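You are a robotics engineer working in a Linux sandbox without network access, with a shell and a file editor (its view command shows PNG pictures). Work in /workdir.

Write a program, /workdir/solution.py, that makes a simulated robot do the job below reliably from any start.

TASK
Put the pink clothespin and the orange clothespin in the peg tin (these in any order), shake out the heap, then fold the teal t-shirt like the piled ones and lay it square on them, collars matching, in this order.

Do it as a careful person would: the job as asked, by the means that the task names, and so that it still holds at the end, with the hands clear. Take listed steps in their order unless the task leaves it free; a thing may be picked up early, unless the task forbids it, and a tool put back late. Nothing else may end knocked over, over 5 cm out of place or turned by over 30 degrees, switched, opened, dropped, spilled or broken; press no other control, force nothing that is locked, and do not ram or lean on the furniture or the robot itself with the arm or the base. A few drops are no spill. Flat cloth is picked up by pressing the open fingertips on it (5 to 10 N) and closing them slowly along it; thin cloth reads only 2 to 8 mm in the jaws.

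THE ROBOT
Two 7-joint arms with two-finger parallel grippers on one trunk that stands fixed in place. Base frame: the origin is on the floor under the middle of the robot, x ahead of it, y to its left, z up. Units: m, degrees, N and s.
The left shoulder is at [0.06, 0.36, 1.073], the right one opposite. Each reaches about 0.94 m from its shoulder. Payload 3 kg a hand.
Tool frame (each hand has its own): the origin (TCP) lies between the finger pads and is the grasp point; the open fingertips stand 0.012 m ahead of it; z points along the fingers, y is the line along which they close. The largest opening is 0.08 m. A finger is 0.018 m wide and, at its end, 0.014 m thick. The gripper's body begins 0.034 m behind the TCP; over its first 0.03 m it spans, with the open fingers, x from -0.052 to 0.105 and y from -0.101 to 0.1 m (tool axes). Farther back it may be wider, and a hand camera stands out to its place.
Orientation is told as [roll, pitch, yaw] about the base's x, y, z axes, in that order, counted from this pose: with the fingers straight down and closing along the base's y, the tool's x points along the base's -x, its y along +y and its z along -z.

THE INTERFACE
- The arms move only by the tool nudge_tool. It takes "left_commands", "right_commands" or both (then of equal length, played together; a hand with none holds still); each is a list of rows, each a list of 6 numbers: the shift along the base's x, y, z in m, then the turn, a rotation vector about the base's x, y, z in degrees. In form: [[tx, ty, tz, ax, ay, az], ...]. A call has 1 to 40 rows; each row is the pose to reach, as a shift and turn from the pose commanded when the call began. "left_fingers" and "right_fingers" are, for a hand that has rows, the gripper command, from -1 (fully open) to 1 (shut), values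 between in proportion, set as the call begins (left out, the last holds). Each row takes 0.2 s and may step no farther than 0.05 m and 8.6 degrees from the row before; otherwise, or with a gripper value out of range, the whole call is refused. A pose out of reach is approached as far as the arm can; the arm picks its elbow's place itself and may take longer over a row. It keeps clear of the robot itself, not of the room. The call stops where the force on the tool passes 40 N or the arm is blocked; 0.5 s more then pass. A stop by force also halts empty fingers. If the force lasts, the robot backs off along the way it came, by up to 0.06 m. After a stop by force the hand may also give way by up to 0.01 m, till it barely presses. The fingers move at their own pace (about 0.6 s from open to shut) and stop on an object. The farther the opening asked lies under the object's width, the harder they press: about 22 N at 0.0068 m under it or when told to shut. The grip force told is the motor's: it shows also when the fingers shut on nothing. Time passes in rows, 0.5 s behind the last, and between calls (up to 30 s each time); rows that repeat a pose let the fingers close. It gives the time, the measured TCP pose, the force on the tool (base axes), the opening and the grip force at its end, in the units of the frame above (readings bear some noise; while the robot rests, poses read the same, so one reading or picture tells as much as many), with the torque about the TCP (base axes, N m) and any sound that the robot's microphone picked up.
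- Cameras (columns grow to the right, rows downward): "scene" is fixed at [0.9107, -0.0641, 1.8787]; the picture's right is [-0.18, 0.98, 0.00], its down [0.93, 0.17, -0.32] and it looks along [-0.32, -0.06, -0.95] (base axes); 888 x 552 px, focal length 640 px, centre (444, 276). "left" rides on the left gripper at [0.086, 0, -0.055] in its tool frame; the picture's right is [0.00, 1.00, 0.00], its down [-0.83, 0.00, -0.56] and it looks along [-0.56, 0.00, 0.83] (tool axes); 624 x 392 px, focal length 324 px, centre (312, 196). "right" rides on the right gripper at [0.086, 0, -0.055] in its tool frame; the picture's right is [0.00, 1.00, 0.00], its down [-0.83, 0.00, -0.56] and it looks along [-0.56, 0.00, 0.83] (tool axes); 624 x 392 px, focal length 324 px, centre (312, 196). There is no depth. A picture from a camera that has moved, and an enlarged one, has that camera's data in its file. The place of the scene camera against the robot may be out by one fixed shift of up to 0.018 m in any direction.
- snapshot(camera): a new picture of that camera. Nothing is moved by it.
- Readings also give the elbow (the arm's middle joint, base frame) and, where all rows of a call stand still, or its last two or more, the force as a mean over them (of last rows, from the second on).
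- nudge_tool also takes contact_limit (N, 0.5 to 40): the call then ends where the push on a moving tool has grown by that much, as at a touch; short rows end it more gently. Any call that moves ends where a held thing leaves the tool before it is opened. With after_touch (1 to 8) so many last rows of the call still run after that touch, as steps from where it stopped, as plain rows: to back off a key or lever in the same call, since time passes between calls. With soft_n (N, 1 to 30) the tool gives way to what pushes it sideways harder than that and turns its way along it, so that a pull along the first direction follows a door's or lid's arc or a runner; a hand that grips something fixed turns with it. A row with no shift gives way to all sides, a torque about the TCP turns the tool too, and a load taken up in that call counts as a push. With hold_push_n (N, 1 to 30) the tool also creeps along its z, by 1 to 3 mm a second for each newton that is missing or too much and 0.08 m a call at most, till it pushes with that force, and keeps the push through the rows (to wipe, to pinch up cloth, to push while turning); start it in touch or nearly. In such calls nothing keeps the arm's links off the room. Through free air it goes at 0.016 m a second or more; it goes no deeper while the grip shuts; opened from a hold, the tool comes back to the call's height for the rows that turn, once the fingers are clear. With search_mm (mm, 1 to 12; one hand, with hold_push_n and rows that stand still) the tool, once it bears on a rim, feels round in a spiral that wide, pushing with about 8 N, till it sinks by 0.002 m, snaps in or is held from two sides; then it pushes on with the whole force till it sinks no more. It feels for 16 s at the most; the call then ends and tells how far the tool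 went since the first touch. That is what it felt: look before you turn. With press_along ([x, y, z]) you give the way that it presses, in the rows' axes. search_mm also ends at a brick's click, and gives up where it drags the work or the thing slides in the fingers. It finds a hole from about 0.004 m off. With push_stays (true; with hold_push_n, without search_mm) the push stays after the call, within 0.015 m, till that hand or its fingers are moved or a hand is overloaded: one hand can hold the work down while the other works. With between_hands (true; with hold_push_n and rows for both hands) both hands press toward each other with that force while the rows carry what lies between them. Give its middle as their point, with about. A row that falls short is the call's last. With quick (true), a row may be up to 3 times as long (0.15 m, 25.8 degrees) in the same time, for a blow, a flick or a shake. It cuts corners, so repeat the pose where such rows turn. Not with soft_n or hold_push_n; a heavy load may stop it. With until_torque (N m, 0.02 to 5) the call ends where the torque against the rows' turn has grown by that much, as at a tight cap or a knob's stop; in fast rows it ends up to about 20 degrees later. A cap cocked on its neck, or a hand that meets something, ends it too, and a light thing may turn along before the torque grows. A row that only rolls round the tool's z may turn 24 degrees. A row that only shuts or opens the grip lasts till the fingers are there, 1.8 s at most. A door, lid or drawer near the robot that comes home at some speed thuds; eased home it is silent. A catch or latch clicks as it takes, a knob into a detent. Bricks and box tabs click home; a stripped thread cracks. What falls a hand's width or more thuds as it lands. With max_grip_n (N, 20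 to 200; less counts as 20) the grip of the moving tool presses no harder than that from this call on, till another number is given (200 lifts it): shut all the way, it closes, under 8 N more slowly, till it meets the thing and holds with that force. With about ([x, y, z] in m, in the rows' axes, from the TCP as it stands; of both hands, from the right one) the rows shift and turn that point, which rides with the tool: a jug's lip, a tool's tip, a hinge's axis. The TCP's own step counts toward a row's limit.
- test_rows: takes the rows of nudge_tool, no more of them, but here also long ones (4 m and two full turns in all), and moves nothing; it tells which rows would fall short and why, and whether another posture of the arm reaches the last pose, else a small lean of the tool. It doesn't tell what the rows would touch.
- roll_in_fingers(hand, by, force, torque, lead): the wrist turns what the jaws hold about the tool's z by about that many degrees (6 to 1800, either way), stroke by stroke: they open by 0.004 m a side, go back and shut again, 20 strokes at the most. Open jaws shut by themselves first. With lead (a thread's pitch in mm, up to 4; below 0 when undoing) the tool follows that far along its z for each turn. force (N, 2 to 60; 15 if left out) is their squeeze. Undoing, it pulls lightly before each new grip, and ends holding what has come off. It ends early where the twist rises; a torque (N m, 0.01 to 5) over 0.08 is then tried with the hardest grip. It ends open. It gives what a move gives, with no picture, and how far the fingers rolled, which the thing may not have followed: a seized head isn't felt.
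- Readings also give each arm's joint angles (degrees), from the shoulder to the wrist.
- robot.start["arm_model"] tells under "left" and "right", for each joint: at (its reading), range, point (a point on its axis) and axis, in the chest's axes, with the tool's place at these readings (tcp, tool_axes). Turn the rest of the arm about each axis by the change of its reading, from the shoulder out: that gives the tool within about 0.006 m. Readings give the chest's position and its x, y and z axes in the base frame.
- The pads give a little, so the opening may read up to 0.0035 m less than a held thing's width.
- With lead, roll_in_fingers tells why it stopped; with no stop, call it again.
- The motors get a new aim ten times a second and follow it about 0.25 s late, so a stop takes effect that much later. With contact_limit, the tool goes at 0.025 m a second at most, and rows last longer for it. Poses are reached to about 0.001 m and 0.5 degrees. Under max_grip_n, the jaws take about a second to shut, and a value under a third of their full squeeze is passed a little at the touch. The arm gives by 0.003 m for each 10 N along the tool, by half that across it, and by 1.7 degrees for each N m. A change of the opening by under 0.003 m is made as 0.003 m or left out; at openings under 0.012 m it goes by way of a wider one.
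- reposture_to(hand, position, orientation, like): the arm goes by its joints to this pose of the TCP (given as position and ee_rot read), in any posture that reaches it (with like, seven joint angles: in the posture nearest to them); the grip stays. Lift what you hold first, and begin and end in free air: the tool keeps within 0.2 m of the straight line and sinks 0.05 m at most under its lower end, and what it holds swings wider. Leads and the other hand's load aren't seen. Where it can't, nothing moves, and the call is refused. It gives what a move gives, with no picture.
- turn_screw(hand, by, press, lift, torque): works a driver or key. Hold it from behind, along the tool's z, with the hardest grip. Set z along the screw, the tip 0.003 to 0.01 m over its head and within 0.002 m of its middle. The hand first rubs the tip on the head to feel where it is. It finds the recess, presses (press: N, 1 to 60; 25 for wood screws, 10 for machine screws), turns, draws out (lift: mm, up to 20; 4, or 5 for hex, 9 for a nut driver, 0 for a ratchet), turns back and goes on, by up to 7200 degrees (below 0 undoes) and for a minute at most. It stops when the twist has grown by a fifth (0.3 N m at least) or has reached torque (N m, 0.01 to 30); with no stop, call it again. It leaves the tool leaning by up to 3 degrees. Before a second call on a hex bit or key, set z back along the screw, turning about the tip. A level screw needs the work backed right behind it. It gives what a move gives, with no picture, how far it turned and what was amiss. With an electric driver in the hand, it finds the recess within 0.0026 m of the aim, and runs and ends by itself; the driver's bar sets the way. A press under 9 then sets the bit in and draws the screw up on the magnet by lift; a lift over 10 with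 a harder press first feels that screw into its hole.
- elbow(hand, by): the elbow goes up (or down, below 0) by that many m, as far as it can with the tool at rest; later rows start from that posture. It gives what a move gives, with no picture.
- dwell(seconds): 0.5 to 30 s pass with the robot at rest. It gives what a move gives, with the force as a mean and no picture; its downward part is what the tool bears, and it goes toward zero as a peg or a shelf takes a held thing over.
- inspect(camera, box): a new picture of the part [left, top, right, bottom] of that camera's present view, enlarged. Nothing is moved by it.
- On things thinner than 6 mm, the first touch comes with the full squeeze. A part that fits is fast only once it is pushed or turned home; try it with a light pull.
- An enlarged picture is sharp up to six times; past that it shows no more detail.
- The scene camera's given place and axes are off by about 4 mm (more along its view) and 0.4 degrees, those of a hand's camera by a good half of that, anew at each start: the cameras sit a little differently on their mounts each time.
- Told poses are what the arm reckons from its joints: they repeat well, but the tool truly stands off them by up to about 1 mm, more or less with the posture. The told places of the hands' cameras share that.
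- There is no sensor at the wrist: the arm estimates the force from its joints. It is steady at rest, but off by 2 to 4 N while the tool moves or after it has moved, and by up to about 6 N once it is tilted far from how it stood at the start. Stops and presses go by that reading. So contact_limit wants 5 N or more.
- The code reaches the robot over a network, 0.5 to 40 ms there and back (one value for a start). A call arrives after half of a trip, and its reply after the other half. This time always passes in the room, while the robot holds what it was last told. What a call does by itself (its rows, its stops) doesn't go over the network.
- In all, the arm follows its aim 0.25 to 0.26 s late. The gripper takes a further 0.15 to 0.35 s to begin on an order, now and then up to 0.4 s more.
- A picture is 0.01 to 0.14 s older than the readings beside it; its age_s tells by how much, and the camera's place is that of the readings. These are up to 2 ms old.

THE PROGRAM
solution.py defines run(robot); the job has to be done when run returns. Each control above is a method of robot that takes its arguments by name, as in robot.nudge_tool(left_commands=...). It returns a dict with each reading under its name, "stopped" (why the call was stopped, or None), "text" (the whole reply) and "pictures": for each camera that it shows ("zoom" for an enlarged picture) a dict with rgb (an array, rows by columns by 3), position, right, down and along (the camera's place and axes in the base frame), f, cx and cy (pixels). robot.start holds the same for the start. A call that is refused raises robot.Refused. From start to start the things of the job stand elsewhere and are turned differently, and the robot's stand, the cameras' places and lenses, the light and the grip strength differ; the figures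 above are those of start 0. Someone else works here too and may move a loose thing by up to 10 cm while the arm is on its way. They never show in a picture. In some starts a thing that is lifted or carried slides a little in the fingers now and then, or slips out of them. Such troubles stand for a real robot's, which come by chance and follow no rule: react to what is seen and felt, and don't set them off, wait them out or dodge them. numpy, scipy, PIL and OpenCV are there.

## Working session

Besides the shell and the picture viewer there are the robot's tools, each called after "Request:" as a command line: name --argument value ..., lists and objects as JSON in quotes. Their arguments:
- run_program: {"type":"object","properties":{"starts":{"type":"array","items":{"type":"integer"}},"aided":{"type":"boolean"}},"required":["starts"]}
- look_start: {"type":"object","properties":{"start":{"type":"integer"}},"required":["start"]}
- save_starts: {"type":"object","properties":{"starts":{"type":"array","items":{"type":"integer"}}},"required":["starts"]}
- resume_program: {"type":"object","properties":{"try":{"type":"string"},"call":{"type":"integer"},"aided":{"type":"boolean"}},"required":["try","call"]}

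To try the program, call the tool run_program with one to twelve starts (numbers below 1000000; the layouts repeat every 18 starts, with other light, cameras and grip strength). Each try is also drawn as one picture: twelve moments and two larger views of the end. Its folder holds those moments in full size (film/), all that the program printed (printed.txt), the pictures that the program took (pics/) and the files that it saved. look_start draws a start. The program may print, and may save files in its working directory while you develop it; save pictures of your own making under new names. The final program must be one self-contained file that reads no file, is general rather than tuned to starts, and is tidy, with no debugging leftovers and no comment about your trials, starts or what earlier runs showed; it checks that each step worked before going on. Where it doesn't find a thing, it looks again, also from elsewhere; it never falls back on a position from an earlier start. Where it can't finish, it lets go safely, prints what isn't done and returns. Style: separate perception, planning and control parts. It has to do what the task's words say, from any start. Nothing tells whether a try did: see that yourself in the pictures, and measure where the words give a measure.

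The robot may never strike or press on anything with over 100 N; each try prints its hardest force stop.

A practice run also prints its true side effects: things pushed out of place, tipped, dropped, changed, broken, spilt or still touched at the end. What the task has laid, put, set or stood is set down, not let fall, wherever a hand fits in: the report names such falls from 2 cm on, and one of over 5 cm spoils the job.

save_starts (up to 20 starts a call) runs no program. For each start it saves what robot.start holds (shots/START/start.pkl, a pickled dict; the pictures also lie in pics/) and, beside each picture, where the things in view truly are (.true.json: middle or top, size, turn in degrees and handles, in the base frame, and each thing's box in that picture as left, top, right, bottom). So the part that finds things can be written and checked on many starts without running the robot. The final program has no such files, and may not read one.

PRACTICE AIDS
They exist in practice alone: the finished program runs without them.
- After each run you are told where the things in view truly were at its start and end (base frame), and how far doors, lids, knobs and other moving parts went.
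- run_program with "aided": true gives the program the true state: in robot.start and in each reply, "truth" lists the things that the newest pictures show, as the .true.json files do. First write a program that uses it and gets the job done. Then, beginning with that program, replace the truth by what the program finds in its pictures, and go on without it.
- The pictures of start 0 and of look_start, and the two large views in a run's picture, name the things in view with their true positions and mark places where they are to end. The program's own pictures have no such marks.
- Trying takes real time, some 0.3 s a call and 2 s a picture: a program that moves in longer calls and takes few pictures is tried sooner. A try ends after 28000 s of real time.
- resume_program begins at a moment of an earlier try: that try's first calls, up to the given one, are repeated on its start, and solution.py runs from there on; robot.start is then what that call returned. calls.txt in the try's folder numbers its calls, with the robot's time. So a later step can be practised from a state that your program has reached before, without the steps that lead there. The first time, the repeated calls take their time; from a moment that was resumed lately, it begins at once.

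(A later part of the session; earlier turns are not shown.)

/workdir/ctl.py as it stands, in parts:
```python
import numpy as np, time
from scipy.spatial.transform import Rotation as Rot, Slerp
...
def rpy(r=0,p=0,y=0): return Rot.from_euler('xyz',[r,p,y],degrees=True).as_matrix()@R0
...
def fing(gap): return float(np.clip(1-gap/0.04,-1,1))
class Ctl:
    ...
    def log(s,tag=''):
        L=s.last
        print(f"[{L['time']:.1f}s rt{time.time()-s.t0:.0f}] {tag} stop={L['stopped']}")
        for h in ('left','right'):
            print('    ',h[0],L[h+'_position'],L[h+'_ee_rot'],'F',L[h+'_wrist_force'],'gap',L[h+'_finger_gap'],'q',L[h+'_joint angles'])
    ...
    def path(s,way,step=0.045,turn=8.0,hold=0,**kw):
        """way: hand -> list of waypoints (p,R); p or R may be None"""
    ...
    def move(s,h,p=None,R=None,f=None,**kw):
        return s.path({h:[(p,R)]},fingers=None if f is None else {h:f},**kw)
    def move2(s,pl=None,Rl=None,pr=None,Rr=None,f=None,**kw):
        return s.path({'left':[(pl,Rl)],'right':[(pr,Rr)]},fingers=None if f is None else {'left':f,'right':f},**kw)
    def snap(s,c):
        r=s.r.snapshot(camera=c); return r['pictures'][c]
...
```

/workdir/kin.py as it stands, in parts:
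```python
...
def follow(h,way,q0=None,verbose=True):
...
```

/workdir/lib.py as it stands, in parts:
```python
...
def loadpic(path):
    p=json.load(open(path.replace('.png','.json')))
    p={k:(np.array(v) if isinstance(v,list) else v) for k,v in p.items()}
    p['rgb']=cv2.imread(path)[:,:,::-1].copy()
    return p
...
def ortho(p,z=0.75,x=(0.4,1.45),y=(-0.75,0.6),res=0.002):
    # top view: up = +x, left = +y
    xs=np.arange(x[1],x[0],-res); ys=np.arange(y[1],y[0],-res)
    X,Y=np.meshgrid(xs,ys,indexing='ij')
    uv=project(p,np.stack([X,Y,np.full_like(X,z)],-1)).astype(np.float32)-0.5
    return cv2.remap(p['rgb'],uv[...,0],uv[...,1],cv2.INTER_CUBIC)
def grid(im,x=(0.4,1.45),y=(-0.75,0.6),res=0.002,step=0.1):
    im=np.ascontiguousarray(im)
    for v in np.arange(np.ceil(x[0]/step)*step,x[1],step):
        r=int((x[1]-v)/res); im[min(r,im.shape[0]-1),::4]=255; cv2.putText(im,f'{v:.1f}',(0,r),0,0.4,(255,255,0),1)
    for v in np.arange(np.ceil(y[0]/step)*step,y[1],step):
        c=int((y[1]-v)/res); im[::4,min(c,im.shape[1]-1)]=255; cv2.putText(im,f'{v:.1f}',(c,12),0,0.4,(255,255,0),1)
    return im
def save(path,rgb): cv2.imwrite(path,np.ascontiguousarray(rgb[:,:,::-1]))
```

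View /workdir/tmp/a.jpg

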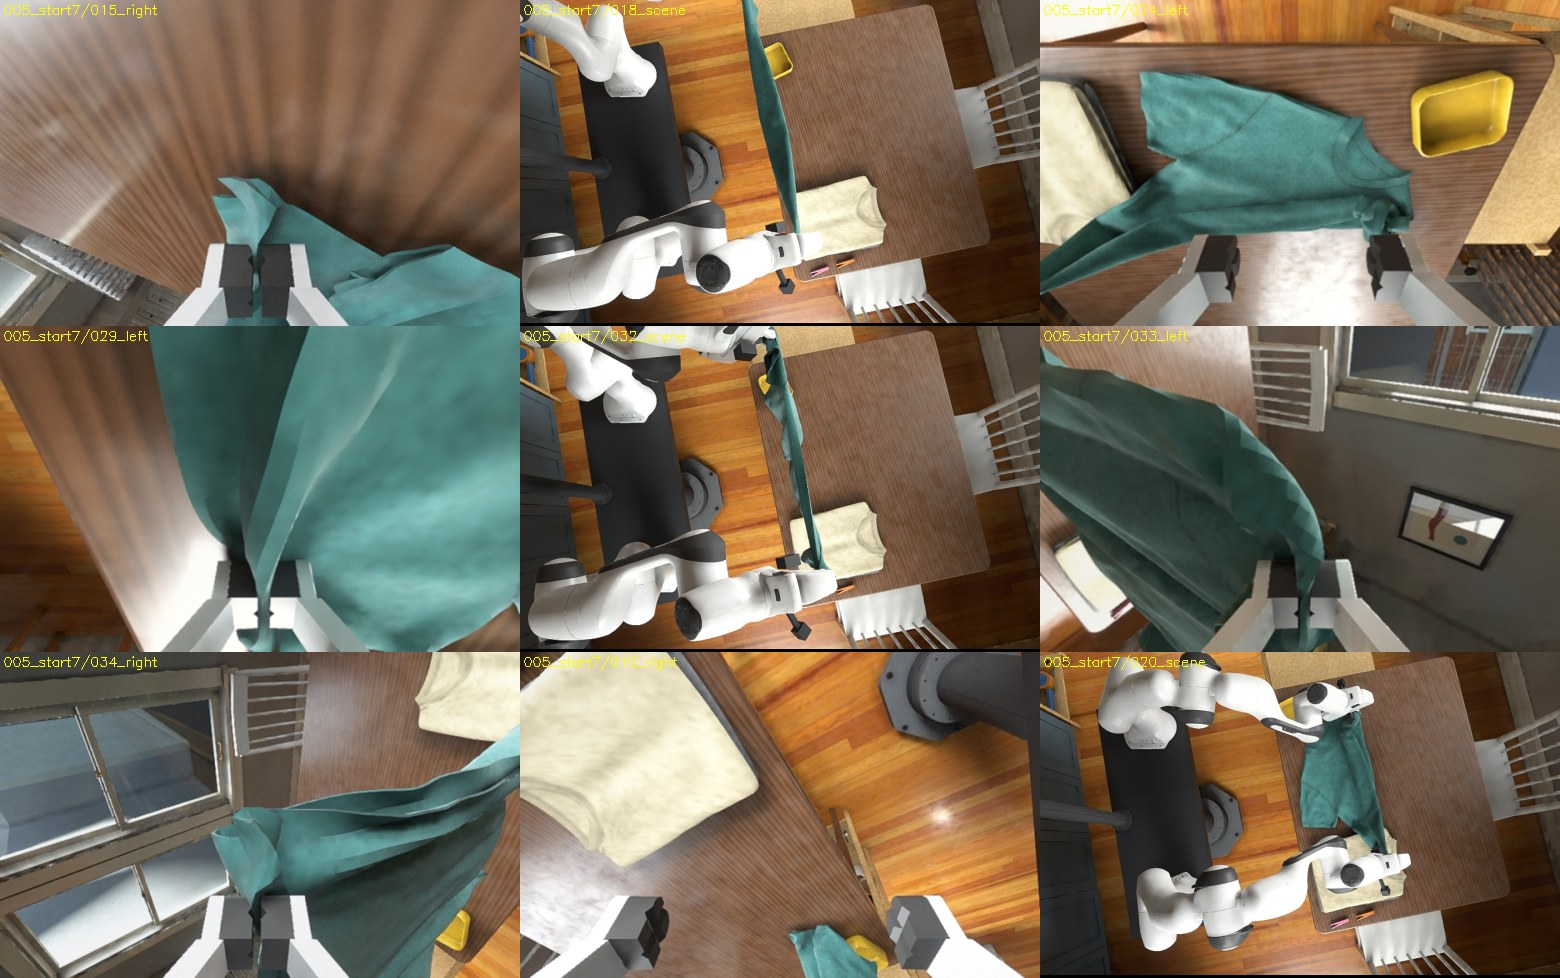

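```bash
cd /workdir; python3 -c "
from lib import *
X=(0.5,1.0);Y=(-0.4,0.4)
ims=[grid(ortho(loadpic(f'runs/005_start{i}/pics/024_left.png'),0.752,X,Y,0.001),X,Y,0.001) for i in (7,11)]
save('tmp/a.jpg',np.hstack(ims))
"
```

```text
(no output)
```

View /workdir/tmp/a.jpg

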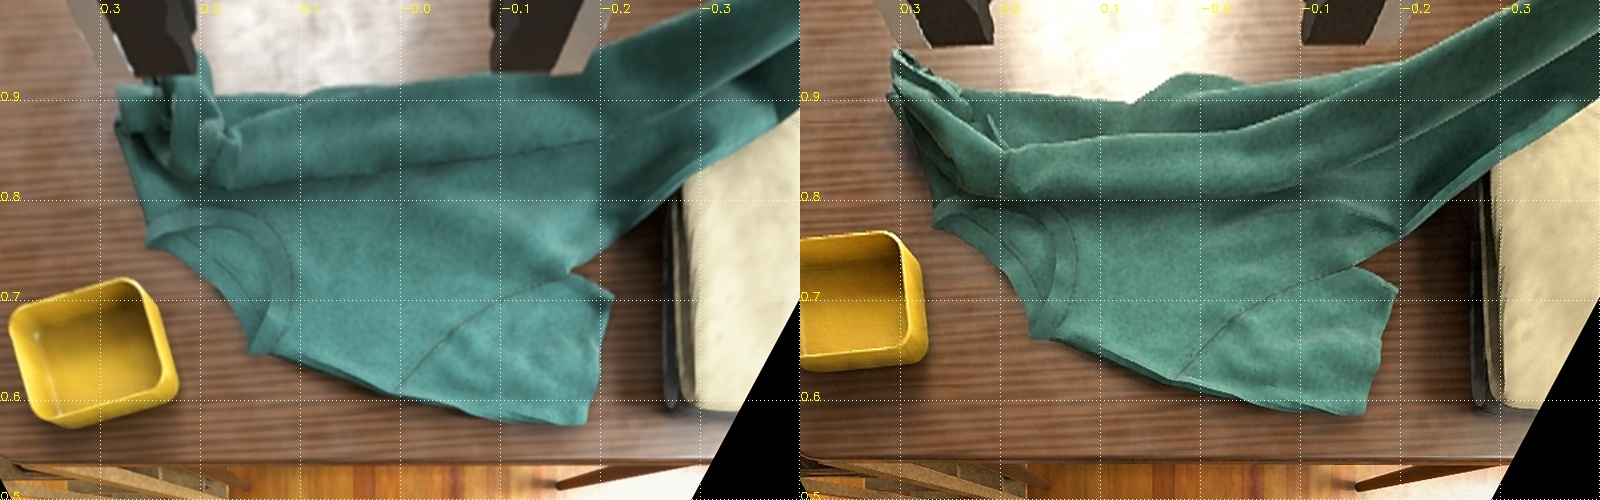

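```bash
cd /workdir; sed -i 's/^import numpy as np, time/import numpy as np, time\ndef print(*a):\n    with open("log.txt","a") as f: f.write(" ".join(map(str,a))+"\\n")/' ctl.py
cat > common.py <<'EOF'
def shirt(c,cam='scene'):
    r=c.r.snapshot(camera=cam)
    t=[x for x in r.get('truth',[]) if x['name']=='teal t-shirt']
    if not t:
        t=[x for x in c.r.snapshot(camera='scene').get('truth',[]) if x['name']=='teal t-shirt']
    t=t[0]; print('   SHIRT',t['own_corners'],t['neck'],t['lies_open'],t['corners'],t['top_z']); return np.array(t['own_corners']+[t['neck']])
SH={'left':np.array([0.06,0.36]),'right':np.array([0.06,-0.36])}
def lean(h,p,yaw,tilt):
    d=np.array(p[:2])-SH[h]; d/=np.linalg.norm(d)
    return Rot.from_rotvec(np.radians(tilt)*np.array([d[1],-d[0],0])).as_matrix()@rpy(0,0,yaw)
def fwd(yaw,tilt): return Rot.from_euler('y',-tilt,degrees=True).as_matrix()@rpy(0,0,yaw)
def need(h,p):
    return float(np.interp(np.linalg.norm(np.array(p[:2])-SH[h]),[0.785,0.83,0.86,0.875],[0,15,30,45]))
def pinch(c,h,p,yaw,gap=0.045,z=0.75):
    R=lean(h,p,yaw,need(h,p))
    c.path({h:[([p[0],p[1],z+0.13],R),([p[0],p[1],z+0.035],R)]},fingers={h:fing(gap)},tag='above')
    c.move(h,[p[0],p[1],z+0.008],contact_limit=6,tag='touch')
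    c.move(h,f=1,tag='close')
def pinch2(c,P,yaw,gap=0.03):
    R={h:lean(h,P[h],yaw[h],need(h,P[h])) for h in P}
    c.path({h:[(np.array(P[h])+[0,0,0.13],R[h]),(np.array(P[h])+[0,0,0.035],R[h])] for h in P},fingers={h:fing(gap) for h in P},tag='above')
    for h in P: c.move(h,np.array(P[h])+[0,0,0.006],contact_limit=6,tag='touch')
    c.path({h:[(None,None)] for h in P},fingers={h:1 for h in P},tag='close')
STARTX={0.5046:0,0.6081:1,0.5667:2,0.6719:3,0.3334:4,0.4792:5,0.4814:6,0.4078:7,0.5684:8,0.4058:9,0.4815:10,0.3344:11,0.4837:12,0.4057:13,0.524:14,0.5711:15,0.4077:16,0.6441:17}
def view(c,y=-0.13):
    c.move2([0.52,y+0.2,1.3],rpy(0,10,0),[0.52,y-0.2,1.3],rpy(0,10,0),tag='view',step=0.1,turn=20,quick=True,hold=1)
    c.snap('left'); c.snap('right'); return shirt(c)
EOF
cat > exp.py <<'EOF'
def run(robot):
    c=Ctl(robot); print('wall',time.time())
    n=STARTX[robot.start['left_position'][0]]
    t=[x for x in robot.start['truth'] if x['name']=='teal t-shirt'][0]
    p=np.array(t['own_corners'][2]); ctr=np.array(t['centre'])
    p=p+0.005*(ctr-p)/np.linalg.norm(ctr-p)
    c.move('right',[0.5,-0.30,1.1],fwd(90,0))
    pinch(c,'left',p,0)
    c.path({'left':[([0.68,0.02,1.2],lean('left',[0.68,0],-30,45)),([0.66,-0.04,1.6],lean('left',[0.66,0],-30,88))]},tag='up',hold=2)
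    P,R=c.cmd['left']
    c.path({'left':[([0.66,-0.04,1.52],R),([0.64,0.14,1.38],lean('left',[0.62,0.24],-15,70))]},tag='tail')
    K=shirt(c,'right')
    p=K[0]+[0,0.01,0]
    pinch(c,'right',p,90,gap=0.05)
    Rl=fwd(-90,35); Rr=fwd(90,35)
    c.path({'left':[([0.6,0.28,1.45],None),([0.56,0.35,1.30],Rl)],'right':[([0.6,-0.1,1.05],None),([0.56,-0.38,1.30],Rr)]},tag='diag',hold=1)
    c.path({'left':[([0.60,0.35,1.22],Rl),([0.84,0.33,1.02],Rl),([0.86,0.22,0.88],Rl)],'right':[([0.60,-0.38,1.22],Rr),([0.84,-0.38,1.02],Rr),([0.84,-0.38,0.95],Rr)]},tag='lay')
    c.move('left',f=fing(0.04),tag='open')
    c.path({'left':[([0.8,0.2,1.05],None),([0.55,0.05,1.1],rpy(0,0,0))]},tag='view')
    K=shirt(c,'left')
    p=K[3]+[0.015,0,0]
    pinch(c,'left',p,-90+40,gap=0.04)
    yl,yr=0.055,-0.47
    def both(x,z,tilt,dz=0.09): 
        return (np.array([x,yl,z+dz/2]),fwd(-90,tilt)),(np.array([x,yr,z-dz/2]),fwd(90,tilt))
    a,b=both(0.45,1.42,40)
    c.path({'left':[([0.62,-0.05,1.1],None),a],'right':[([0.7,-0.42,1.15],None),b]},tag='side',hold=3)
    shirt(c)
    V=n%3
    tr={0:[(0.58,1.42,48),(0.71,1.42,58),(0.80,1.40,66),(0.80,1.36,66),(0.76,1.24,58),(0.71,1.12,48),(0.67,1.0,38)],
        1:[(0.58,1.42,48),(0.71,1.42,58),(0.80,1.40,66),(0.76,1.28,58),(0.71,1.15,48),(0.67,1.02,38)],
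        2:[(0.55,1.42,48),(0.65,1.42,54),(0.75,1.40,62),(0.82,1.34,66),(0.82,1.24,62),(0.76,1.12,52),(0.68,1.0,40)]}[V]
    rows=[both(*r) for r in tr]
    c.rows({'left':[r[0] for r in rows],'right':[r[1] for r in rows]},quick=True,tag='fling')
    shirt(c)
    c.move2([0.47,yl,0.80],fwd(-90,25),[0.575,yr,0.825],fwd(90,20),tag='drag')
    shirt(c)
    c.move2(f=fing(0.04),tag='open')
    c.move2([0.44,yl,0.9],None,[0.55,yr,0.92],None)
    K=view(c)
    hm=(K[0]+K[1])/2; v=K[4]-hm; v[2]=0; v/=np.linalg.norm(v); u=np.array([-v[1],v[0],0])
    hm=hm+u*0
    ps=K[4]+0.143*u-0.055*v; ph=hm+0.143*u+0.02*v; ps[2]=0.75; ph[2]=0.79
    pinch2(c,{'left':ps,'right':ph},{'left':-90,'right':90},gap=0.03)
    c.snap('left'); c.snap('right')
    d=np.linalg.norm(ps-ph)+0.005; yr=ph[1]; yl=yr+d
    def b2(x,z,tilt,dr=0.03): return {'left':(np.array([x,yl,z]),fwd(-90,tilt)),'right':(np.array([x,yr,z+dr]),fwd(90,tilt))}
    def go(L,**k): c.path({h:[b2(*w)[h] for w in L] for h in ('left','right')},**k)
    go([(0.66,1.0,15),(0.58,1.27,30)],tag='lift',hold=2)
    shirt(c)
    W=(n//3)%2
    if W==0: go([(0.64,1.22,35),(0.88,1.03,50)],tag='flap2')
    else: go([(0.64,1.20,35),(0.90,1.0,52),(0.90,0.97,52)],tag='flap2')
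    shirt(c)
    go([(0.80,0.93,38),(0.68,0.82,22),(0.58,0.785,20,0.04)],tag='over')
    shirt(c); c.snap('left'); c.snap('right')
    c.move2(f=fing(0.03),tag='open')
    go([(0.54,0.88,20)])
    view(c)
    print('wall',time.time())
EOF
cat ctl.py common.py exp.py > solution.py
cat > t.py <<'EOF'
from kin import *
def fwd(yaw,tilt): return Rot.from_euler('y',-tilt,degrees=True).as_matrix()@rpy(0,0,yaw)
tr=[(0.45,1.42,40),(0.58,1.42,48),(0.71,1.42,58),(0.80,1.40,66),(0.82,1.34,66),(0.76,1.24,58),(0.71,1.12,48),(0.67,1.0,38)]
follow('left',[([x,0.055,z+0.045],fwd(-90,t)) for x,z,t in tr]+[([0.9,0.16,0.97],fwd(-90,52))])
follow('right',[([x,-0.47,z-0.045],fwd(90,t)) for x,z,t in tr])
EOF
python3 t.py
```

```text
left [0.45 0.06 1.46] q [ 36. -20.   9.  93. -25.  77. -45.] err 0.000 0.0 worst 0.000
left [0.58 0.06 1.46] q [ 32.  -7.   5.  85. -29.  63. -49.] err 0.000 0.0 worst 0.000
left [0.71 0.06 1.46] q [ 29.  11.   1.  69. -33.  51. -51.] err 0.000 0.0 worst 0.000
left [0.8  0.06 1.44] q [ 26.  27.  -1.  53. -35.  42. -51.] err 0.000 0.0 worst 0.000
left [0.82 0.06 1.38] q [ 26.  27.  -3.  62. -39.  34. -45.] err 0.000 0.0 worst 0.000
left [0.76 0.06 1.28] q [ 29.  14.  -4.  89. -45.  29. -35.] err 0.000 0.0 worst 0.000
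left [0.71 0.06 1.16] q [ 30.  11.  -4. 106. -46.  26. -29.] err 0.000 0.0 worst 0.000
left [0.67 0.06 1.04] q [ 30.  14.  -3. 115. -44.  22. -26.] err 0.000 0.0 worst 0.000
left [0.9  0.16 0.97] q [ 16.  51.  -8.  74. -46.   7. -32.] err 0.000 0.0 worst 0.000
right [ 0.45 -0.47  1.38] q [ 23. -52. -25. 128. -22.  61. -86.] err 0.000 0.0 worst 0.000
right [ 0.58 -0.47  1.38] q [ 31. -34. -34. 120. -21.  42. -87.] err 0.000 0.0 worst 0.000
right [ 0.71 -0.47  1.38] q [ 49. -12. -55. 106.  -3.  23. -99.] err 0.000 0.0 worst 0.000
right [ 0.8  -0.47  1.36] q [  44.   17.  -59.   90.   57.   22. -137.] err 0.000 0.0 worst 0.000
right [ 0.82 -0.47  1.3 ] q [  37.   21.  -51.   90.   69.   18. -148.] err 0.000 0.0 worst 0.000
right [ 0.76 -0.47  1.2 ] q [  43.   12.  -51.  109.   69.   12. -155.] err 0.000 0.0 worst 0.000
right [ 0.71 -0.47  1.08] q [  42.   13.  -48.  120.   77.   11. -163.] err 0.000 0.0 worst 0.000
right [ 0.67 -0.47  0.96] q [  38.   21.  -44.  125.   88.   14. -172.] err 0.000 0.0 worst 0.000
```

```bash
cd /workdir; cat >> common.py <<'EOF'
def auto(h,p,yaw,least=0,reach=0.695):
    r=np.linalg.norm(np.array(p[:2])-SH[h]); dz=p[2]-1.073
    t=np.radians(np.arange(least,95,1.0))
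    d=np.hypot(r-0.207*np.sin(t)-0.088*np.cos(t),dz+0.207*np.cos(t)-0.088*np.sin(t))
    ok=np.nonzero(d<=max(reach,d.min()+0.004))[0][0]
    return lean(h,p,yaw,np.degrees(t[ok]))
EOF
python3 - <<'EOF'
s=open('/workdir/exp.py').read()
s=s.replace("return (np.array([x,yl,z+dz/2]),fwd(-90,tilt)),(np.array([x,yr,z-dz/2]),fwd(90,tilt))",
"a=np.array([x,yl,z+dz/2]); b=np.array([x,yr,z-dz/2]); return (a,auto('left',a,-90,30,0.68)),(b,auto('right',b,90,30,0.68))")
s=s.replace("def b2(x,z,tilt,dr=0.03): return {'left':(np.array([x,yl,z]),fwd(-90,tilt)),'right':(np.array([x,yr,z+dr]),fwd(90,tilt))}",
"def b2(x,z,tilt,dr=0.03): return {h:(p,auto(h,p,w,15) if x>0.7 or z>1 else fwd(w,tilt)) for h,p,w in (('left',np.array([x,yl,z]),-90),('right',np.array([x,yr,z+dr]),90))}")
open('/workdir/exp.py','w').write(s)
EOF
cat ctl.py common.py exp.py > solution.py
cat > t.py <<'EOF'
from kin import *
exec(open('common.py').read())
tr=[(0.45,1.42,40),(0.58,1.42,48),(0.71,1.42,58),(0.80,1.40,66),(0.82,1.34,66),(0.76,1.24,58),(0.71,1.12,48),(0.67,1.0,38)]
P=[[x,0.055,z+0.045] for x,z,t in tr]+[[0.9,0.16,0.97]]
follow('left',[(p,auto('left',p,-90,30,0.68)) for p in P])
P=[[x,-0.47,z-0.045] for x,z,t in tr]+[[0.9,-0.46,1.0]]
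follow('right',[(p,auto('right',p,90,30,0.68)) for p in P])
EOF
python3 t.py
```

```text
left [0.45 0.06 1.46] q [ 38. -18.   0.  90.   0.  79. -52.] err 0.000 0.0 worst 0.000
left [0.58 0.06 1.46] q [ 35.   2.  -5.  67.   0.  81. -60.] err 0.000 0.0 worst 0.000
left [0.71 0.06 1.46] q [ 31.  12.  -7.  65.   2.  53. -66.] err 0.000 0.0 worst 0.000
left [0.8  0.06 1.44] q [ 28.  22.  -7.  65.   5.  22. -71.] err 0.000 0.0 worst 0.000
left [0.82 0.06 1.38] q [ 27.  25.  -7.  66.   6.  26. -71.] err 0.000 0.0 worst 0.000
left [0.76 0.06 1.28] q [ 29.  24.  -7.  65.   4.  61. -68.] err 0.000 0.0 worst 0.000
left [0.71 0.06 1.16] q [ 31.  13.  -7.  98.   2.  39. -66.] err 0.000 0.0 worst 0.000
left [0.67 0.06 1.04] q [ 32.  13.  -6. 116.   3.  20. -66.] err 0.000 0.0 worst 0.000
left [0.9  0.16 0.97] q [ 17.  52.  -5.  65.   7.  31. -80.] err 0.000 0.0 worst 0.000
right [ 0.45 -0.47  1.38] q [ 20. -44. -20. 120. -23.  74. -87.] err 0.000 0.0 worst 0.000
right [ 0.58 -0.47  1.38] q [ 26. -23. -29. 104. -16.  66. -91.] err 0.000 0.0 worst 0.000
right [ 0.71 -0.47  1.38] q [  26.    6.  -39.   78.    5.   67. -102.] err 0.000 0.0 worst 0.000
right [ 0.8  -0.47  1.36] q [  19.   22.  -38.   65.   18.   60. -106.] err 0.000 0.0 worst 0.000
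right [ 0.82 -0.47  1.3 ] q [  17.   27.  -37.   66.   20.   60. -107.] err 0.000 0.0 worst 0.000
right [ 0.76 -0.47  1.2 ] q [  27.   13.  -39.   97.   12.   43. -106.] err 0.000 0.0 worst 0.000
right [ 0.71 -0.47  1.08] q [  28.   10.  -38.  119.   13.   24. -109.] err 0.000 0.0 worst 0.000
right [ 0.67 -0.47  0.96] q [  19.   16.  -25.  130.   32.    7. -125.] err 0.000 0.0 worst 0.000
right [ 0.9  -0.46  1.  ] q [  10.   49.  -26.   69.   28.   37. -111.] err 0.000 0.0 worst 0.000
```

Request:
run_program --starts '[0,1,2,3,7,11,17,4]' --aided true

```text
start 0: the program crashed; ended at 48 s after 21 calls; force stops 0; side effects: line tee is still touched; picture: runs/006_start0/film.png
truly, at the start (base frame, m): pink clothespin middle [0.677, -0.593, 0.758], turned -98.0 degrees; peg tin inside top [0.658, 0.321, 0.754], turned -101.0 degrees; orange clothespin middle [0.78, -0.57, 0.758], turned -90.0 degrees; teal t-shirt middle [0.724, 0.005, 0.791], its own corners (two of the hem, then the upper outer ends) [[0.629, -0.008, 0.759], [0.732, 0.027, 0.751], [0.638, -0.102, 0.758], [0.649, 0.069, 0.751]], the middle of its top edge [0.83, -0.029, 0.754], 12% lying open; folded beige t-shirt middle [0.765, -0.399, 0.779], turned -87.0 degrees
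truly, at the end (base frame, m): pink clothespin middle [0.677, -0.593, 0.758], turned -98.0 degrees; peg tin inside top [0.658, 0.321, 0.754], turned -101.0 degrees; orange clothespin middle [0.78, -0.57, 0.758], turned -90.0 degrees; teal t-shirt middle [0.455, -0.463, 1.039], its own corners (two of the hem, then the upper outer ends) [[0.459, -0.484, 1.362], [0.415, -0.565, 0.942], [0.375, -0.416, 0.666], [0.45, -0.514, 1.325]], the middle of its top edge [0.463, -0.487, 0.968], 9% lying open
Traceback (most recent call last):
  File "solution.py", line 132, in run
    c.rows({'left':[r[0] for r in rows],'right':[r[1] for r in rows]},quick=True,tag='fling')
    ~~~~~~^^^^^^^^^^^^^^^^^^^^^^^^^^^^^^^^^^^^^^^^^^^^^^^^^^^^^^^^^^^^^^^^^^^^^^^^^^^^^^^^^^^
  File "solution.py", line 34, in rows
    s.last=s.r.nudge_tool(**args)
           ~~~~~~~~~~~~~~^^^^^^^^
Refused: row 5 steps farther than a row can; nothing moved

start 1: the program crashed; ended at 52 s after 21 calls; force stops 0; side effects: line tee is still touched; picture: runs/006_start1/film.png
truly, at the start (base frame, m): pink clothespin middle [0.633, -0.588, 0.758], turned -103.0 degrees; peg tin inside top [0.631, 0.297, 0.754], turned -87.0 degrees; orange clothespin middle [0.757, -0.592, 0.758], turned -94.0 degrees; teal t-shirt middle [0.724, 0.005, 0.791], its own corners (two of the hem, then the upper outer ends) [[0.629, -0.008, 0.759], [0.732, 0.027, 0.751], [0.638, -0.102, 0.758], [0.649, 0.069, 0.751]], the middle of its top edge [0.83, -0.029, 0.754], 12% lying open; peg tin middle [0.631, 0.297, 0.767], turned -87.0 degrees; folded beige t-shirt middle [0.765, -0.399, 0.779], turned -87.0 degrees
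truly, at the end (base frame, m): pink clothespin middle [0.633, -0.588, 0.758], turned -103.0 degrees; peg tin inside top [0.631, 0.297, 0.754], turned -87.0 degrees; orange clothespin middle [0.757, -0.592, 0.758], turned -94.0 degrees; teal t-shirt middle [0.465, -0.141, 1.135], its own corners (two of the hem, then the upper outer ends) [[0.456, -0.479, 1.363], [0.471, -0.448, 0.93], [0.522, -0.035, 0.776], [0.454, 0.056, 1.442]], the middle of its top edge [0.447, 0.096, 1.086], 12% lying open
Traceback (most recent call last):
  File "solution.py", line 132, in run
    c.rows({'left':[r[0] for r in rows],'right':[r[1] for r in rows]},quick=True,tag='fling')
    ~~~~~~^^^^^^^^^^^^^^^^^^^^^^^^^^^^^^^^^^^^^^^^^^^^^^^^^^^^^^^^^^^^^^^^^^^^^^^^^^^^^^^^^^^
  File "solution.py", line 34, in rows
    s.last=s.r.nudge_tool(**args)
           ~~~~~~~~~~~~~~^^^^^^^^
Refused: row 4 steps farther than a row can; nothing moved

start 2: the program ran to its end; ended at 91 s after 50 calls; force stops 0; side effects: none; picture: runs/006_start2/film.png
truly, at the start (base frame, m): pink clothespin middle [0.65, -0.58, 0.758], turned -80.0 degrees; peg tin inside top [0.659, 0.321, 0.754], turned -98.0 degrees; orange clothespin middle [0.763, -0.578, 0.758], turned -90.0 degrees; teal t-shirt middle [0.736, -0.025, 0.791], its own corners (two of the hem, then the upper outer ends) [[0.831, -0.012, 0.759], [0.728, -0.047, 0.751], [0.822, 0.082, 0.758], [0.811, -0.089, 0.751]], the middle of its top edge [0.63, 0.009, 0.754], 12% lying open; peg tin middle [0.659, 0.321, 0.767], turned -98.0 degrees
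truly, at the end (base frame, m): pink clothespin middle [0.65, -0.58, 0.758], turned -80.0 degrees; peg tin inside top [0.659, 0.321, 0.754], turned -98.0 degrees; orange clothespin middle [0.763, -0.578, 0.758], turned -90.0 degrees; teal t-shirt middle [0.76, -0.441, 0.817], its own corners (two of the hem, then the upper outer ends) [[0.633, -0.519, 0.791], [0.838, -0.416, 0.884], [0.72, -0.331, 0.794], [0.825, -0.541, 0.78]], the middle of its top edge [0.7, -0.461, 0.791], 18% lying open
truly, parts that move: brown carton back bottom flap turns from 90 (shut) to 0 (open) degrees: 0 at the start, 0 to 0 on the way, 0 at the end; brown carton right bottom flap turns from 90 (shut) to 0 (open) degrees: -0 at the start, -0 to -0 on the way, -0 at the end

start 3: the program crashed; ended at 52 s after 21 calls; force stops 0; side effects: line tee is still touched; picture: runs/006_start3/film.png
truly, at the start (base frame, m): pink clothespin middle [0.632, -0.586, 0.758], turned -86.0 degrees; peg tin inside top [0.659, 0.318, 0.754], turned -68.0 degrees; orange clothespin middle [0.747, -0.575, 0.758], turned -91.0 degrees; teal t-shirt middle [0.724, 0.005, 0.791], its own corners (two of the hem, then the upper outer ends) [[0.629, -0.008, 0.759], [0.732, 0.027, 0.751], [0.638, -0.102, 0.758], [0.649, 0.069, 0.751]], the middle of its top edge [0.83, -0.029, 0.754], 12% lying open; folded beige t-shirt middle [0.765, -0.399, 0.779], turned -87.0 degrees; folded grey t-shirt middle [0.77, -0.405, 0.759], turned -90.0 degrees; peg tin middle [0.659, 0.318, 0.767], turned -68.0 degrees
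truly, at the end (base frame, m): pink clothespin middle [0.632, -0.586, 0.758], turned -86.0 degrees; peg tin inside top [0.659, 0.318, 0.754], turned -68.0 degrees; orange clothespin middle [0.747, -0.575, 0.758], turned -91.0 degrees; teal t-shirt middle [0.466, -0.144, 1.147], its own corners (two of the hem, then the upper outer ends) [[0.45, -0.486, 1.374], [0.47, -0.47, 0.941], [0.502, -0.049, 0.785], [0.455, 0.058, 1.439]], the middle of its top edge [0.448, 0.082, 1.087], 11% lying open
Traceback (most recent call last):
  File "solution.py", line 132, in run
    c.rows({'left':[r[0] for r in rows],'right':[r[1] for r in rows]},quick=True,tag='fling')
    ~~~~~~^^^^^^^^^^^^^^^^^^^^^^^^^^^^^^^^^^^^^^^^^^^^^^^^^^^^^^^^^^^^^^^^^^^^^^^^^^^^^^^^^^^
  File "solution.py", line 34, in rows
    s.last=s.r.nudge_tool(**args)
           ~~~~~~~~~~~~~~^^^^^^^^
Refused: row 5 steps farther than a row can; nothing moved

start 7: the program crashed; ended at 46 s after 21 calls; force stops 0; side effects: line tee is still touched; picture: runs/006_start7/film.png
truly, at the start (base frame, m): pink clothespin middle [0.642, -0.59, 0.758], turned -80.0 degrees; peg tin inside top [0.639, 0.294, 0.754], turned -74.0 degrees; orange clothespin middle [0.75, -0.579, 0.758], turned -81.0 degrees; teal t-shirt middle [0.724, 0.005, 0.791], its own corners (two of the hem, then the upper outer ends) [[0.629, -0.008, 0.759], [0.732, 0.027, 0.751], [0.638, -0.102, 0.758], [0.649, 0.069, 0.751]], the middle of its top edge [0.83, -0.029, 0.754], 12% lying open; folded beige t-shirt middle [0.762, -0.393, 0.779], turned -88.0 degrees; folded grey t-shirt middle [0.769, -0.4, 0.759], turned -91.0 degrees
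truly, at the end (base frame, m): pink clothespin middle [0.642, -0.59, 0.758], turned -80.0 degrees; peg tin inside top [0.639, 0.294, 0.754], turned -74.0 degrees; orange clothespin middle [0.75, -0.579, 0.758], turned -81.0 degrees; teal t-shirt middle [0.463, -0.437, 1.067], its own corners (two of the hem, then the upper outer ends) [[0.468, -0.491, 1.372], [0.559, -0.494, 0.983], [0.4, -0.39, 0.671], [0.452, -0.491, 1.338]], the middle of its top edge [0.511, -0.483, 0.985], 7% lying open
truly, parts that move: brown carton back bottom flap turns from 90 (shut) to 0 (open) degrees: 0 at the start, 0 to 0 on the way, 0 at the end; brown carton front bottom flap turns from 90 (shut) to 0 (open) degrees: 0 at the start, 0 to 0 on the way, 0 at the end; brown carton left bottom flap turns from 90 (shut) to 0 (open) degrees: 0 at the start, 0 to 0 on the way, 0 at the end
Traceback (most recent call last):
  File "solution.py", line 132, in run
    c.rows({'left':[r[0] for r in rows],'right':[r[1] for r in rows]},quick=True,tag='fling')
    ~~~~~~^^^^^^^^^^^^^^^^^^^^^^^^^^^^^^^^^^^^^^^^^^^^^^^^^^^^^^^^^^^^^^^^^^^^^^^^^^^^^^^^^^^
  File "solution.py", line 34, in rows
    s.last=s.r.nudge_tool(**args)
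           ~~~~~~~~~~~~~~^^^^^^^^
Refused: row 4 steps farther than a row can; nothing moved

start 11: the program crashed; ended at 43 s after 21 calls; force stops 0; side effects: line tee is still touched; picture: runs/006_start11/film.png
truly, at the start (base frame, m): pink clothespin middle [0.682, -0.598, 0.758], turned -90.0 degrees; peg tin inside top [0.684, 0.337, 0.754], turned -84.0 degrees; orange clothespin middle [0.774, -0.59, 0.758], turned -86.0 degrees; teal t-shirt middle [0.736, -0.025, 0.791], its own corners (two of the hem, then the upper outer ends) [[0.831, -0.012, 0.759], [0.728, -0.047, 0.751], [0.822, 0.082, 0.758], [0.811, -0.089, 0.751]], the middle of its top edge [0.63, 0.009, 0.754], 12% lying open; folded beige t-shirt middle [0.765, -0.399, 0.779], turned -87.0 degrees; folded grey t-shirt middle [0.77, -0.405, 0.759], turned -90.0 degrees
truly, at the end (base frame, m): pink clothespin middle [0.682, -0.598, 0.758], turned -90.0 degrees; peg tin inside top [0.684, 0.337, 0.754], turned -84.0 degrees; orange clothespin middle [0.774, -0.59, 0.758], turned -86.0 degrees; teal t-shirt middle [0.821, -0.109, 0.794], its own corners (two of the hem, then the upper outer ends) [[0.809, -0.412, 0.958], [0.898, -0.213, 0.751], [0.873, 0.234, 0.784], [0.599, -0.172, 0.751]], the middle of its top edge [0.793, 0.113, 0.756], 33% lying open; folded beige t-shirt middle [0.765, -0.399, 0.779], turned -87.0 degrees; folded grey t-shirt middle [0.77, -0.405, 0.759], turned -90.0 degrees
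truly, parts that move: brown carton back bottom flap turns from 90 (shut) to 0 (open) degrees: 0 at the start, 0 to 0 on the way, 0 at the end; brown carton front bottom flap turns from 90 (shut) to 0 (open) degrees: 0 at the start, 0 to 0 on the way, 0 at the end; brown carton left bottom flap turns from 90 (shut) to 0 (open) degrees: 0 at the start, 0 to 0 on the way, 0 at the end
Traceback (most recent call last):
  File "solution.py", line 132, in run
    c.rows({'left':[r[0] for r in rows],'right':[r[1] for r in rows]},quick=True,tag='fling')
    ~~~~~~^^^^^^^^^^^^^^^^^^^^^^^^^^^^^^^^^^^^^^^^^^^^^^^^^^^^^^^^^^^^^^^^^^^^^^^^^^^^^^^^^^^
  File "solution.py", line 34, in rows
    s.last=s.r.nudge_tool(**args)
           ~~~~~~~~~~~~~~^^^^^^^^
Refused: row 1 steps farther than a row can; nothing moved

start 17: the program ran to its end; ended at 98 s after 50 calls; force stops 0; side effects: none; picture: runs/006_start17/film.png
truly, at the start (base frame, m): pink clothespin middle [0.649, -0.581, 0.758], turned -94.0 degrees; peg tin inside top [0.642, 0.323, 0.754], turned -105.0 degrees; orange clothespin middle [0.771, -0.591, 0.758], turned -98.0 degrees; teal t-shirt middle [0.736, -0.025, 0.791], its own corners (two of the hem, then the upper outer ends) [[0.831, -0.012, 0.759], [0.728, -0.047, 0.751], [0.822, 0.082, 0.758], [0.811, -0.089, 0.751]], the middle of its top edge [0.63, 0.009, 0.754], 12% lying open; peg tin middle [0.642, 0.323, 0.767], turned -105.0 degrees
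truly, at the end (base frame, m): pink clothespin middle [0.649, -0.581, 0.758], turned -94.0 degrees; peg tin inside top [0.642, 0.323, 0.754], turned -105.0 degrees; orange clothespin middle [0.771, -0.591, 0.758], turned -98.0 degrees; teal t-shirt middle [0.687, -0.233, 0.786], its own corners (two of the hem, then the upper outer ends) [[0.757, -0.494, 0.791], [0.7, -0.421, 0.79], [0.624, -0.197, 0.751], [0.706, -0.11, 0.779]], the middle of its top edge [0.739, 0.019, 0.762], 31% lying open

start 4: the program crashed; ended at 52 s after 21 calls; force stops 0; side effects: line tee is still touched; picture: runs/006_start4/film.png
truly, at the start (base frame, m): pink clothespin middle [0.643, -0.592, 0.758], turned -82.0 degrees; peg tin inside top [0.682, 0.314, 0.754], turned -106.0 degrees; orange clothespin middle [0.74, -0.591, 0.758], turned -93.0 degrees; teal t-shirt middle [0.736, -0.025, 0.791], its own corners (two of the hem, then the upper outer ends) [[0.831, -0.012, 0.759], [0.728, -0.047, 0.751], [0.822, 0.082, 0.758], [0.811, -0.089, 0.751]], the middle of its top edge [0.63, 0.009, 0.754], 12% lying open; folded beige t-shirt middle [0.76, -0.366, 0.779], turned -88.0 degrees; folded grey t-shirt middle [0.766, -0.373, 0.759], turned -91.0 degrees
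truly, at the end (base frame, m): pink clothespin middle [0.643, -0.592, 0.758], turned -82.0 degrees; peg tin inside top [0.682, 0.314, 0.754], turned -106.0 degrees; orange clothespin middle [0.74, -0.591, 0.758], turned -93.0 degrees; teal t-shirt middle [0.443, -0.461, 1.077], its own corners (two of the hem, then the upper outer ends) [[0.46, -0.489, 1.348], [0.48, -0.486, 1.195], [0.477, -0.436, 0.772], [0.468, -0.52, 0.927]], the middle of its top edge [0.509, -0.465, 0.827], 7% lying open
truly, parts that move: brown carton back bottom flap turns from 90 (shut) to 0 (open) degrees: 0 at the start, 0 to 0 on the way, 0 at the end; brown carton front bottom flap turns from 90 (shut) to 0 (open) degrees: 0 at the start, 0 to 0 on the way, 0 at the end; brown carton left bottom flap turns from 90 (shut) to 0 (open) degrees: 0 at the start, 0 to 0 on the way, 0 at the end
Traceback (most recent call last):
  File "solution.py", line 132, in run
    c.rows({'left':[r[0] for r in rows],'right':[r[1] for r in rows]},quick=True,tag='fling')
    ~~~~~~^^^^^^^^^^^^^^^^^^^^^^^^^^^^^^^^^^^^^^^^^^^^^^^^^^^^^^^^^^^^^^^^^^^^^^^^^^^^^^^^^^^
  File "solution.py", line 34, in rows
    s.last=s.r.nudge_tool(**args)
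           ~~~~~~~~~~~~~~^^^^^^^^
Refused: row 4 steps farther than a row can; nothing moved
```

```bash
cd /workdir; ls runs/006_start0; cat > lg.py <<'EOF'
import sys,re
for d in sys.argv[1:]:
    L=open(d+'/log.txt').read().split('\n'); print('==',d); out=[]
    for i,l in enumerate(L):
        if l.startswith('['):
            m=re.match(r'\[(.*?)s rt(\d+)\] (.*?) ?stop=(.*)',l); g=[re.search(r'gap (\S+)',L[i+k]).group(1) for k in (1,2)]
            st='' if m.group(4)=='None' or 'changed by as much' in m.group(4) else ' !!'+m.group(4)[:110]
            out.append(f"{m.group(1)} {m.group(3)} {float(g[0])*1000:.1f}/{float(g[1])*1000:.1f}{st}")
        elif 'SHIRT' in l and '-s' in sys.argv[0:1]: out.append(l)
    print('; '.join(out), 'rt',m.group(2))
EOF
python3 lg.py runs/006_start{0,2,7,11,17,4}; grep SHIRT runs/006_start{0,2,11,17,4}/log.txt | cut -c1-170 | head -24
```

```text
calls.txt
film
film.png
log.txt
pics
printed.txt
solution.py
== runs/006_start0
3.1  80.0/80.0; 5.8 above 45.1/80.0; 7.5 touch 45.1/80.0; 9.4 close 2.6/80.0; 14.3 up 2.6/80.0; 16.6 tail 2.6/80.0; 19.7 above 2.6/49.9; 21.4 touch 2.6/49.9; 26.9 close 2.6/3.8; 31.5 diag 2.6/3.5; 35.1 lay 2.6/3.5; 36.2 open 40.6/3.5; 40.3 view 40.6/3.5; 42.2 above 40.6/3.5; 42.9 touch 40.6/3.5; 44.0 close 0.0/3.5; 48.3 side 0.0/3.5 rt 609
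== runs/006_start2
3.7  80.2/80.2; 6.4 above 44.8/80.2; 8.2 touch 44.8/80.2; 10.5 close 2.3/80.2; 15.4 up 2.3/80.2; 17.6 tail 2.3/80.2; 21.2 above 2.3/50.2; 22.9 touch 2.3/50.2; 24.6 close 2.3/4.9; 28.9 diag 2.3/4.6; 32.4 lay 2.3/4.6; 33.7 open 40.3/4.6; 37.6 view 40.3/4.6; 40.6 above 40.3/4.6; 42.1 touch 40.3/4.6; 47.6 close 2.7/4.6; 52.1 side 0.8/4.6 !!stopped in row 21 (left hand): the held thing left the tool; the commanded pose is now the measured one; 55.2 fling 0.8/4.6; 57.5 drag 0.8/4.6; 58.6 open 39.9/39.5; 59.7  39.9/39.5; 61.7 view 39.9/39.5; 65.3 above 30.0/29.6; 66.5 touch 30.0/29.6; 81.4 touch 30.0/29.6; 82.5 close 0.0/0.0; 83.2 lift 0.0/0.0; 84.4 flap2 0.0/0.0; 85.5 over 0.0/0.0; 86.8 open 30.0/30.0; 88.0  30.0/30.0; 90.7 view 30.0/30.0 rt 839
== runs/006_start7
3.1  80.0/80.0; 5.8 above 45.0/80.0; 7.6 touch 45.0/80.0; 9.6 close 2.5/80.0; 14.5 up 2.5/80.0; 17.4 tail 2.5/80.0; 20.8 above 2.5/50.0; 22.4 touch 2.5/50.0; 23.7 close 2.5/5.5; 28.3 diag 2.5/5.0; 32.0 lay 2.5/5.0; 33.4 open 40.5/5.0; 37.3 view 40.5/5.0; 40.0 above 40.5/5.0; 40.8 touch 40.5/5.0; 41.9 close 0.0/5.0; 46.2 side 0.0/5.0 rt 688
== runs/006_start11
3.0  79.9/79.9; 6.7 above 45.1/79.9; 8.4 touch 45.1/79.9; 10.3 close 2.4/79.9; 15.2 up 2.4/79.9; 17.3 tail 2.4/79.9; 20.4 above 2.4/49.9; 22.1 touch 2.4/49.9; 24.3 close 2.4/7.0; 28.6 diag 2.4/6.0; 32.4 lay 2.4/6.0; 33.7 open 40.3/6.0; 37.8 view 40.3/6.0; 39.6 above 40.3/6.0; 40.3 touch 40.3/6.0; 41.6 close 0.0/6.0; 43.0 side 0.0/6.0 rt 488
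== runs/006_start17
3.0  80.0/80.0; 5.5 above 45.0/80.0; 7.2 touch 45.0/80.0; 10.1 close 2.2/80.0; 15.0 up 2.2/80.0; 17.1 tail 2.2/80.0; 20.1 above 2.2/50.0; 21.6 touch 2.2/50.0; 24.1 close 2.2/4.5; 28.4 diag 2.2/4.5; 31.8 lay 2.2/4.5; 33.0 open 40.3/4.5; 36.9 view 40.3/4.5; 40.0 above 40.3/4.5; 41.5 touch 40.3/4.5; 47.0 close 2.2/4.5; 51.9 side 2.0/4.5; 54.7 fling 2.0/4.5; 56.9 drag 2.0/4.3; 62.9 open 40.0/40.3; 64.9  40.0/40.3; 67.8 view 40.0/40.3; 72.1 above 30.0/30.2; 73.8 touch 30.0/30.2; 75.5 touch 30.0/30.2; 81.0 close 2.5/2.7; 84.5 lift 2.5/2.7; 88.5 flap2 2.5/2.7; 92.2 over 2.5/2.7; 94.2 open 30.5/29.7; 96.1  30.5/29.7; 98.0 view 30.5/29.7 rt 1118
== runs/006_start4
3.0  80.2/80.2; 6.7 above 44.8/80.2; 8.4 touch 44.8/80.2; 13.9 close 3.0/80.2; 18.9 up 3.0/80.2; 21.0 tail 3.0/80.2; 24.1 above 3.0/50.2; 25.6 touch 3.0/50.2; 27.4 close 3.0/8.0; 31.7 diag 3.0/6.8; 36.4 lay 3.0/6.8; 37.5 open 39.9/6.8; 41.4 view 39.9/6.8; 44.4 above 39.5/6.8; 45.3 touch 39.9/6.8; 46.4 close 0.0/6.8; 51.9 side 0.0/6.8 rt 661
runs/006_start0/log.txt:   SHIRT [[0.756, -0.018, 0.759], [0.636, 0.08, 0.849], [0.647, 0.138, 1.376], [0.693, -0.015, 0.753]] [0.613, 0.178, 1.03] 0.09 [[0.651, 0.222, 0
runs/006_start0/log.txt:   SHIRT [[0.85, -0.393, 0.936], [0.769, -0.131, 0.751], [0.861, 0.253, 0.751], [0.842, -0.397, 0.885]] [0.828, -0.052, 0.76] 0.23 [[0.881, 0.246,
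runs/006_start0/log.txt:   SHIRT [[0.459, -0.485, 1.362], [0.409, -0.562, 0.942], [0.371, -0.415, 0.666], [0.449, -0.514, 1.325]] [0.459, -0.488, 0.968] 0.09 [[0.477, -0.
runs/006_start2/log.txt:   SHIRT [[0.582, 0.008, 0.754], [0.646, 0.163, 0.806], [0.649, 0.138, 1.377], [0.683, 0.094, 0.76]] [0.7, 0.105, 0.999] 0.11 [[0.6, 0.188, 0.934]
runs/006_start2/log.txt:   SHIRT [[0.817, -0.421, 0.833], [0.876, -0.231, 0.751], [0.85, 0.187, 0.754], [0.694, -0.209, 0.751]] [0.842, 0.084, 0.752] 0.26 [[0.836, 0.18, 
runs/006_start2/log.txt:   SHIRT [[0.446, -0.551, 1.255], [0.489, -0.536, 1.101], [0.484, -0.589, 0.795], [0.385, -0.32, 0.987]] [0.436, -0.518, 0.839] 0.09 [[0.396, -0.2
runs/006_start2/log.txt:   SHIRT [[0.656, -0.524, 0.831], [0.883, -0.385, 0.855], [0.72, -0.331, 0.794], [0.825, -0.54, 0.78]] [0.7, -0.461, 0.791] 0.14 [[0.723, -0.322, 
runs/006_start2/log.txt:   SHIRT [[0.632, -0.518, 0.791], [0.836, -0.417, 0.885], [0.72, -0.331, 0.795], [0.825, -0.541, 0.78]] [0.7, -0.461, 0.791] 0.17 [[0.569, -0.431,
runs/006_start2/log.txt:   SHIRT [[0.633, -0.519, 0.791], [0.838, -0.416, 0.884], [0.72, -0.331, 0.794], [0.825, -0.541, 0.78]] [0.7, -0.461, 0.791] 0.18 [[0.584, -0.416,
runs/006_start2/log.txt:   SHIRT [[0.633, -0.519, 0.791], [0.838, -0.416, 0.884], [0.72, -0.331, 0.794], [0.825, -0.541, 0.78]] [0.7, -0.461, 0.791] 0.18 [[0.584, -0.416,
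runs/006_start2/log.txt:   SHIRT [[0.633, -0.519, 0.791], [0.838, -0.416, 0.884], [0.72, -0.331, 0.794], [0.825, -0.541, 0.78]] [0.7, -0.461, 0.791] 0.18 [[0.584, -0.416,
runs/006_start2/log.txt:   SHIRT [[0.633, -0.519, 0.791], [0.838, -0.416, 0.884], [0.72, -0.331, 0.794], [0.825, -0.541, 0.78]] [0.7, -0.461, 0.791] 0.18 [[0.584, -0.416,
runs/006_start2/log.txt:   SHIRT [[0.633, -0.519, 0.791], [0.838, -0.416, 0.884], [0.72, -0.331, 0.794], [0.825, -0.541, 0.78]] [0.7, -0.461, 0.791] 0.18 [[0.584, -0.416,
runs/006_start11/log.txt:   SHIRT [[0.583, 0.026, 0.754], [0.625, 0.169, 0.807], [0.648, 0.138, 1.377], [0.696, 0.105, 0.755]] [0.706, 0.113, 1.0] 0.11 [[0.593, 0.189, 0.
runs/006_start11/log.txt:   SHIRT [[0.832, -0.406, 0.924], [0.891, -0.187, 0.751], [0.87, 0.265, 0.784], [0.608, -0.168, 0.751]] [0.79, 0.144, 0.752] 0.34 [[0.852, 0.26, 
runs/006_start11/log.txt:   SHIRT [[0.809, -0.412, 0.958], [0.898, -0.213, 0.751], [0.873, 0.234, 0.784], [0.599, -0.172, 0.751]] [0.793, 0.113, 0.756] 0.33 [[0.854, 0.22
runs/006_start17/log.txt:   SHIRT [[0.584, 0.018, 0.756], [0.63, 0.15, 0.806], [0.649, 0.138, 1.377], [0.685, 0.085, 0.76]] [0.708, 0.094, 1.002] 0.11 [[0.604, 0.186, 0.9
runs/006_start17/log.txt:   SHIRT [[0.815, -0.417, 0.826], [0.885, -0.228, 0.757], [0.855, 0.171, 0.765], [0.695, -0.209, 0.751]] [0.848, 0.083, 0.752] 0.26 [[0.844, 0.16
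runs/006_start17/log.txt:   SHIRT [[0.411, -0.494, 1.249], [0.524, -0.453, 1.087], [0.505, -0.247, 0.821], [0.436, 0.043, 1.436]] [0.467, -0.029, 1.079] 0.13 [[0.447, 0.0
runs/006_start17/log.txt:   SHIRT [[0.664, -0.485, 0.821], [0.84, -0.439, 0.811], [0.753, -0.255, 0.768], [0.669, 0.041, 1.011]] [0.819, -0.032, 0.752] 0.33 [[0.679, 0.05
runs/006_start17/log.txt:   SHIRT [[0.623, -0.489, 0.791], [0.842, -0.438, 0.81], [0.753, -0.255, 0.768], [0.476, 0.038, 0.761]] [0.82, -0.032, 0.752] 0.55 [[0.9, -0.043,
runs/006_start17/log.txt:   SHIRT [[0.622, -0.489, 0.791], [0.843, -0.44, 0.808], [0.754, -0.258, 0.767], [0.516, -0.11, 0.671]] [0.808, -0.032, 0.752] 0.5 [[0.89, -0.04,
runs/006_start17/log.txt:   SHIRT [[0.579, -0.516, 1.066], [0.648, -0.435, 0.989], [0.647, -0.177, 0.796], [0.523, -0.119, 1.057]] [0.563, -0.009, 1.091] 0.17 [[0.584, 0.
runs/006_start17/log.txt:   SHIRT [[0.797, -0.492, 0.791], [0.731, -0.422, 0.791], [0.657, -0.181, 0.751], [0.792, -0.123, 0.799]] [0.871, -0.008, 0.802] 0.41 [[0.74, -0.
```

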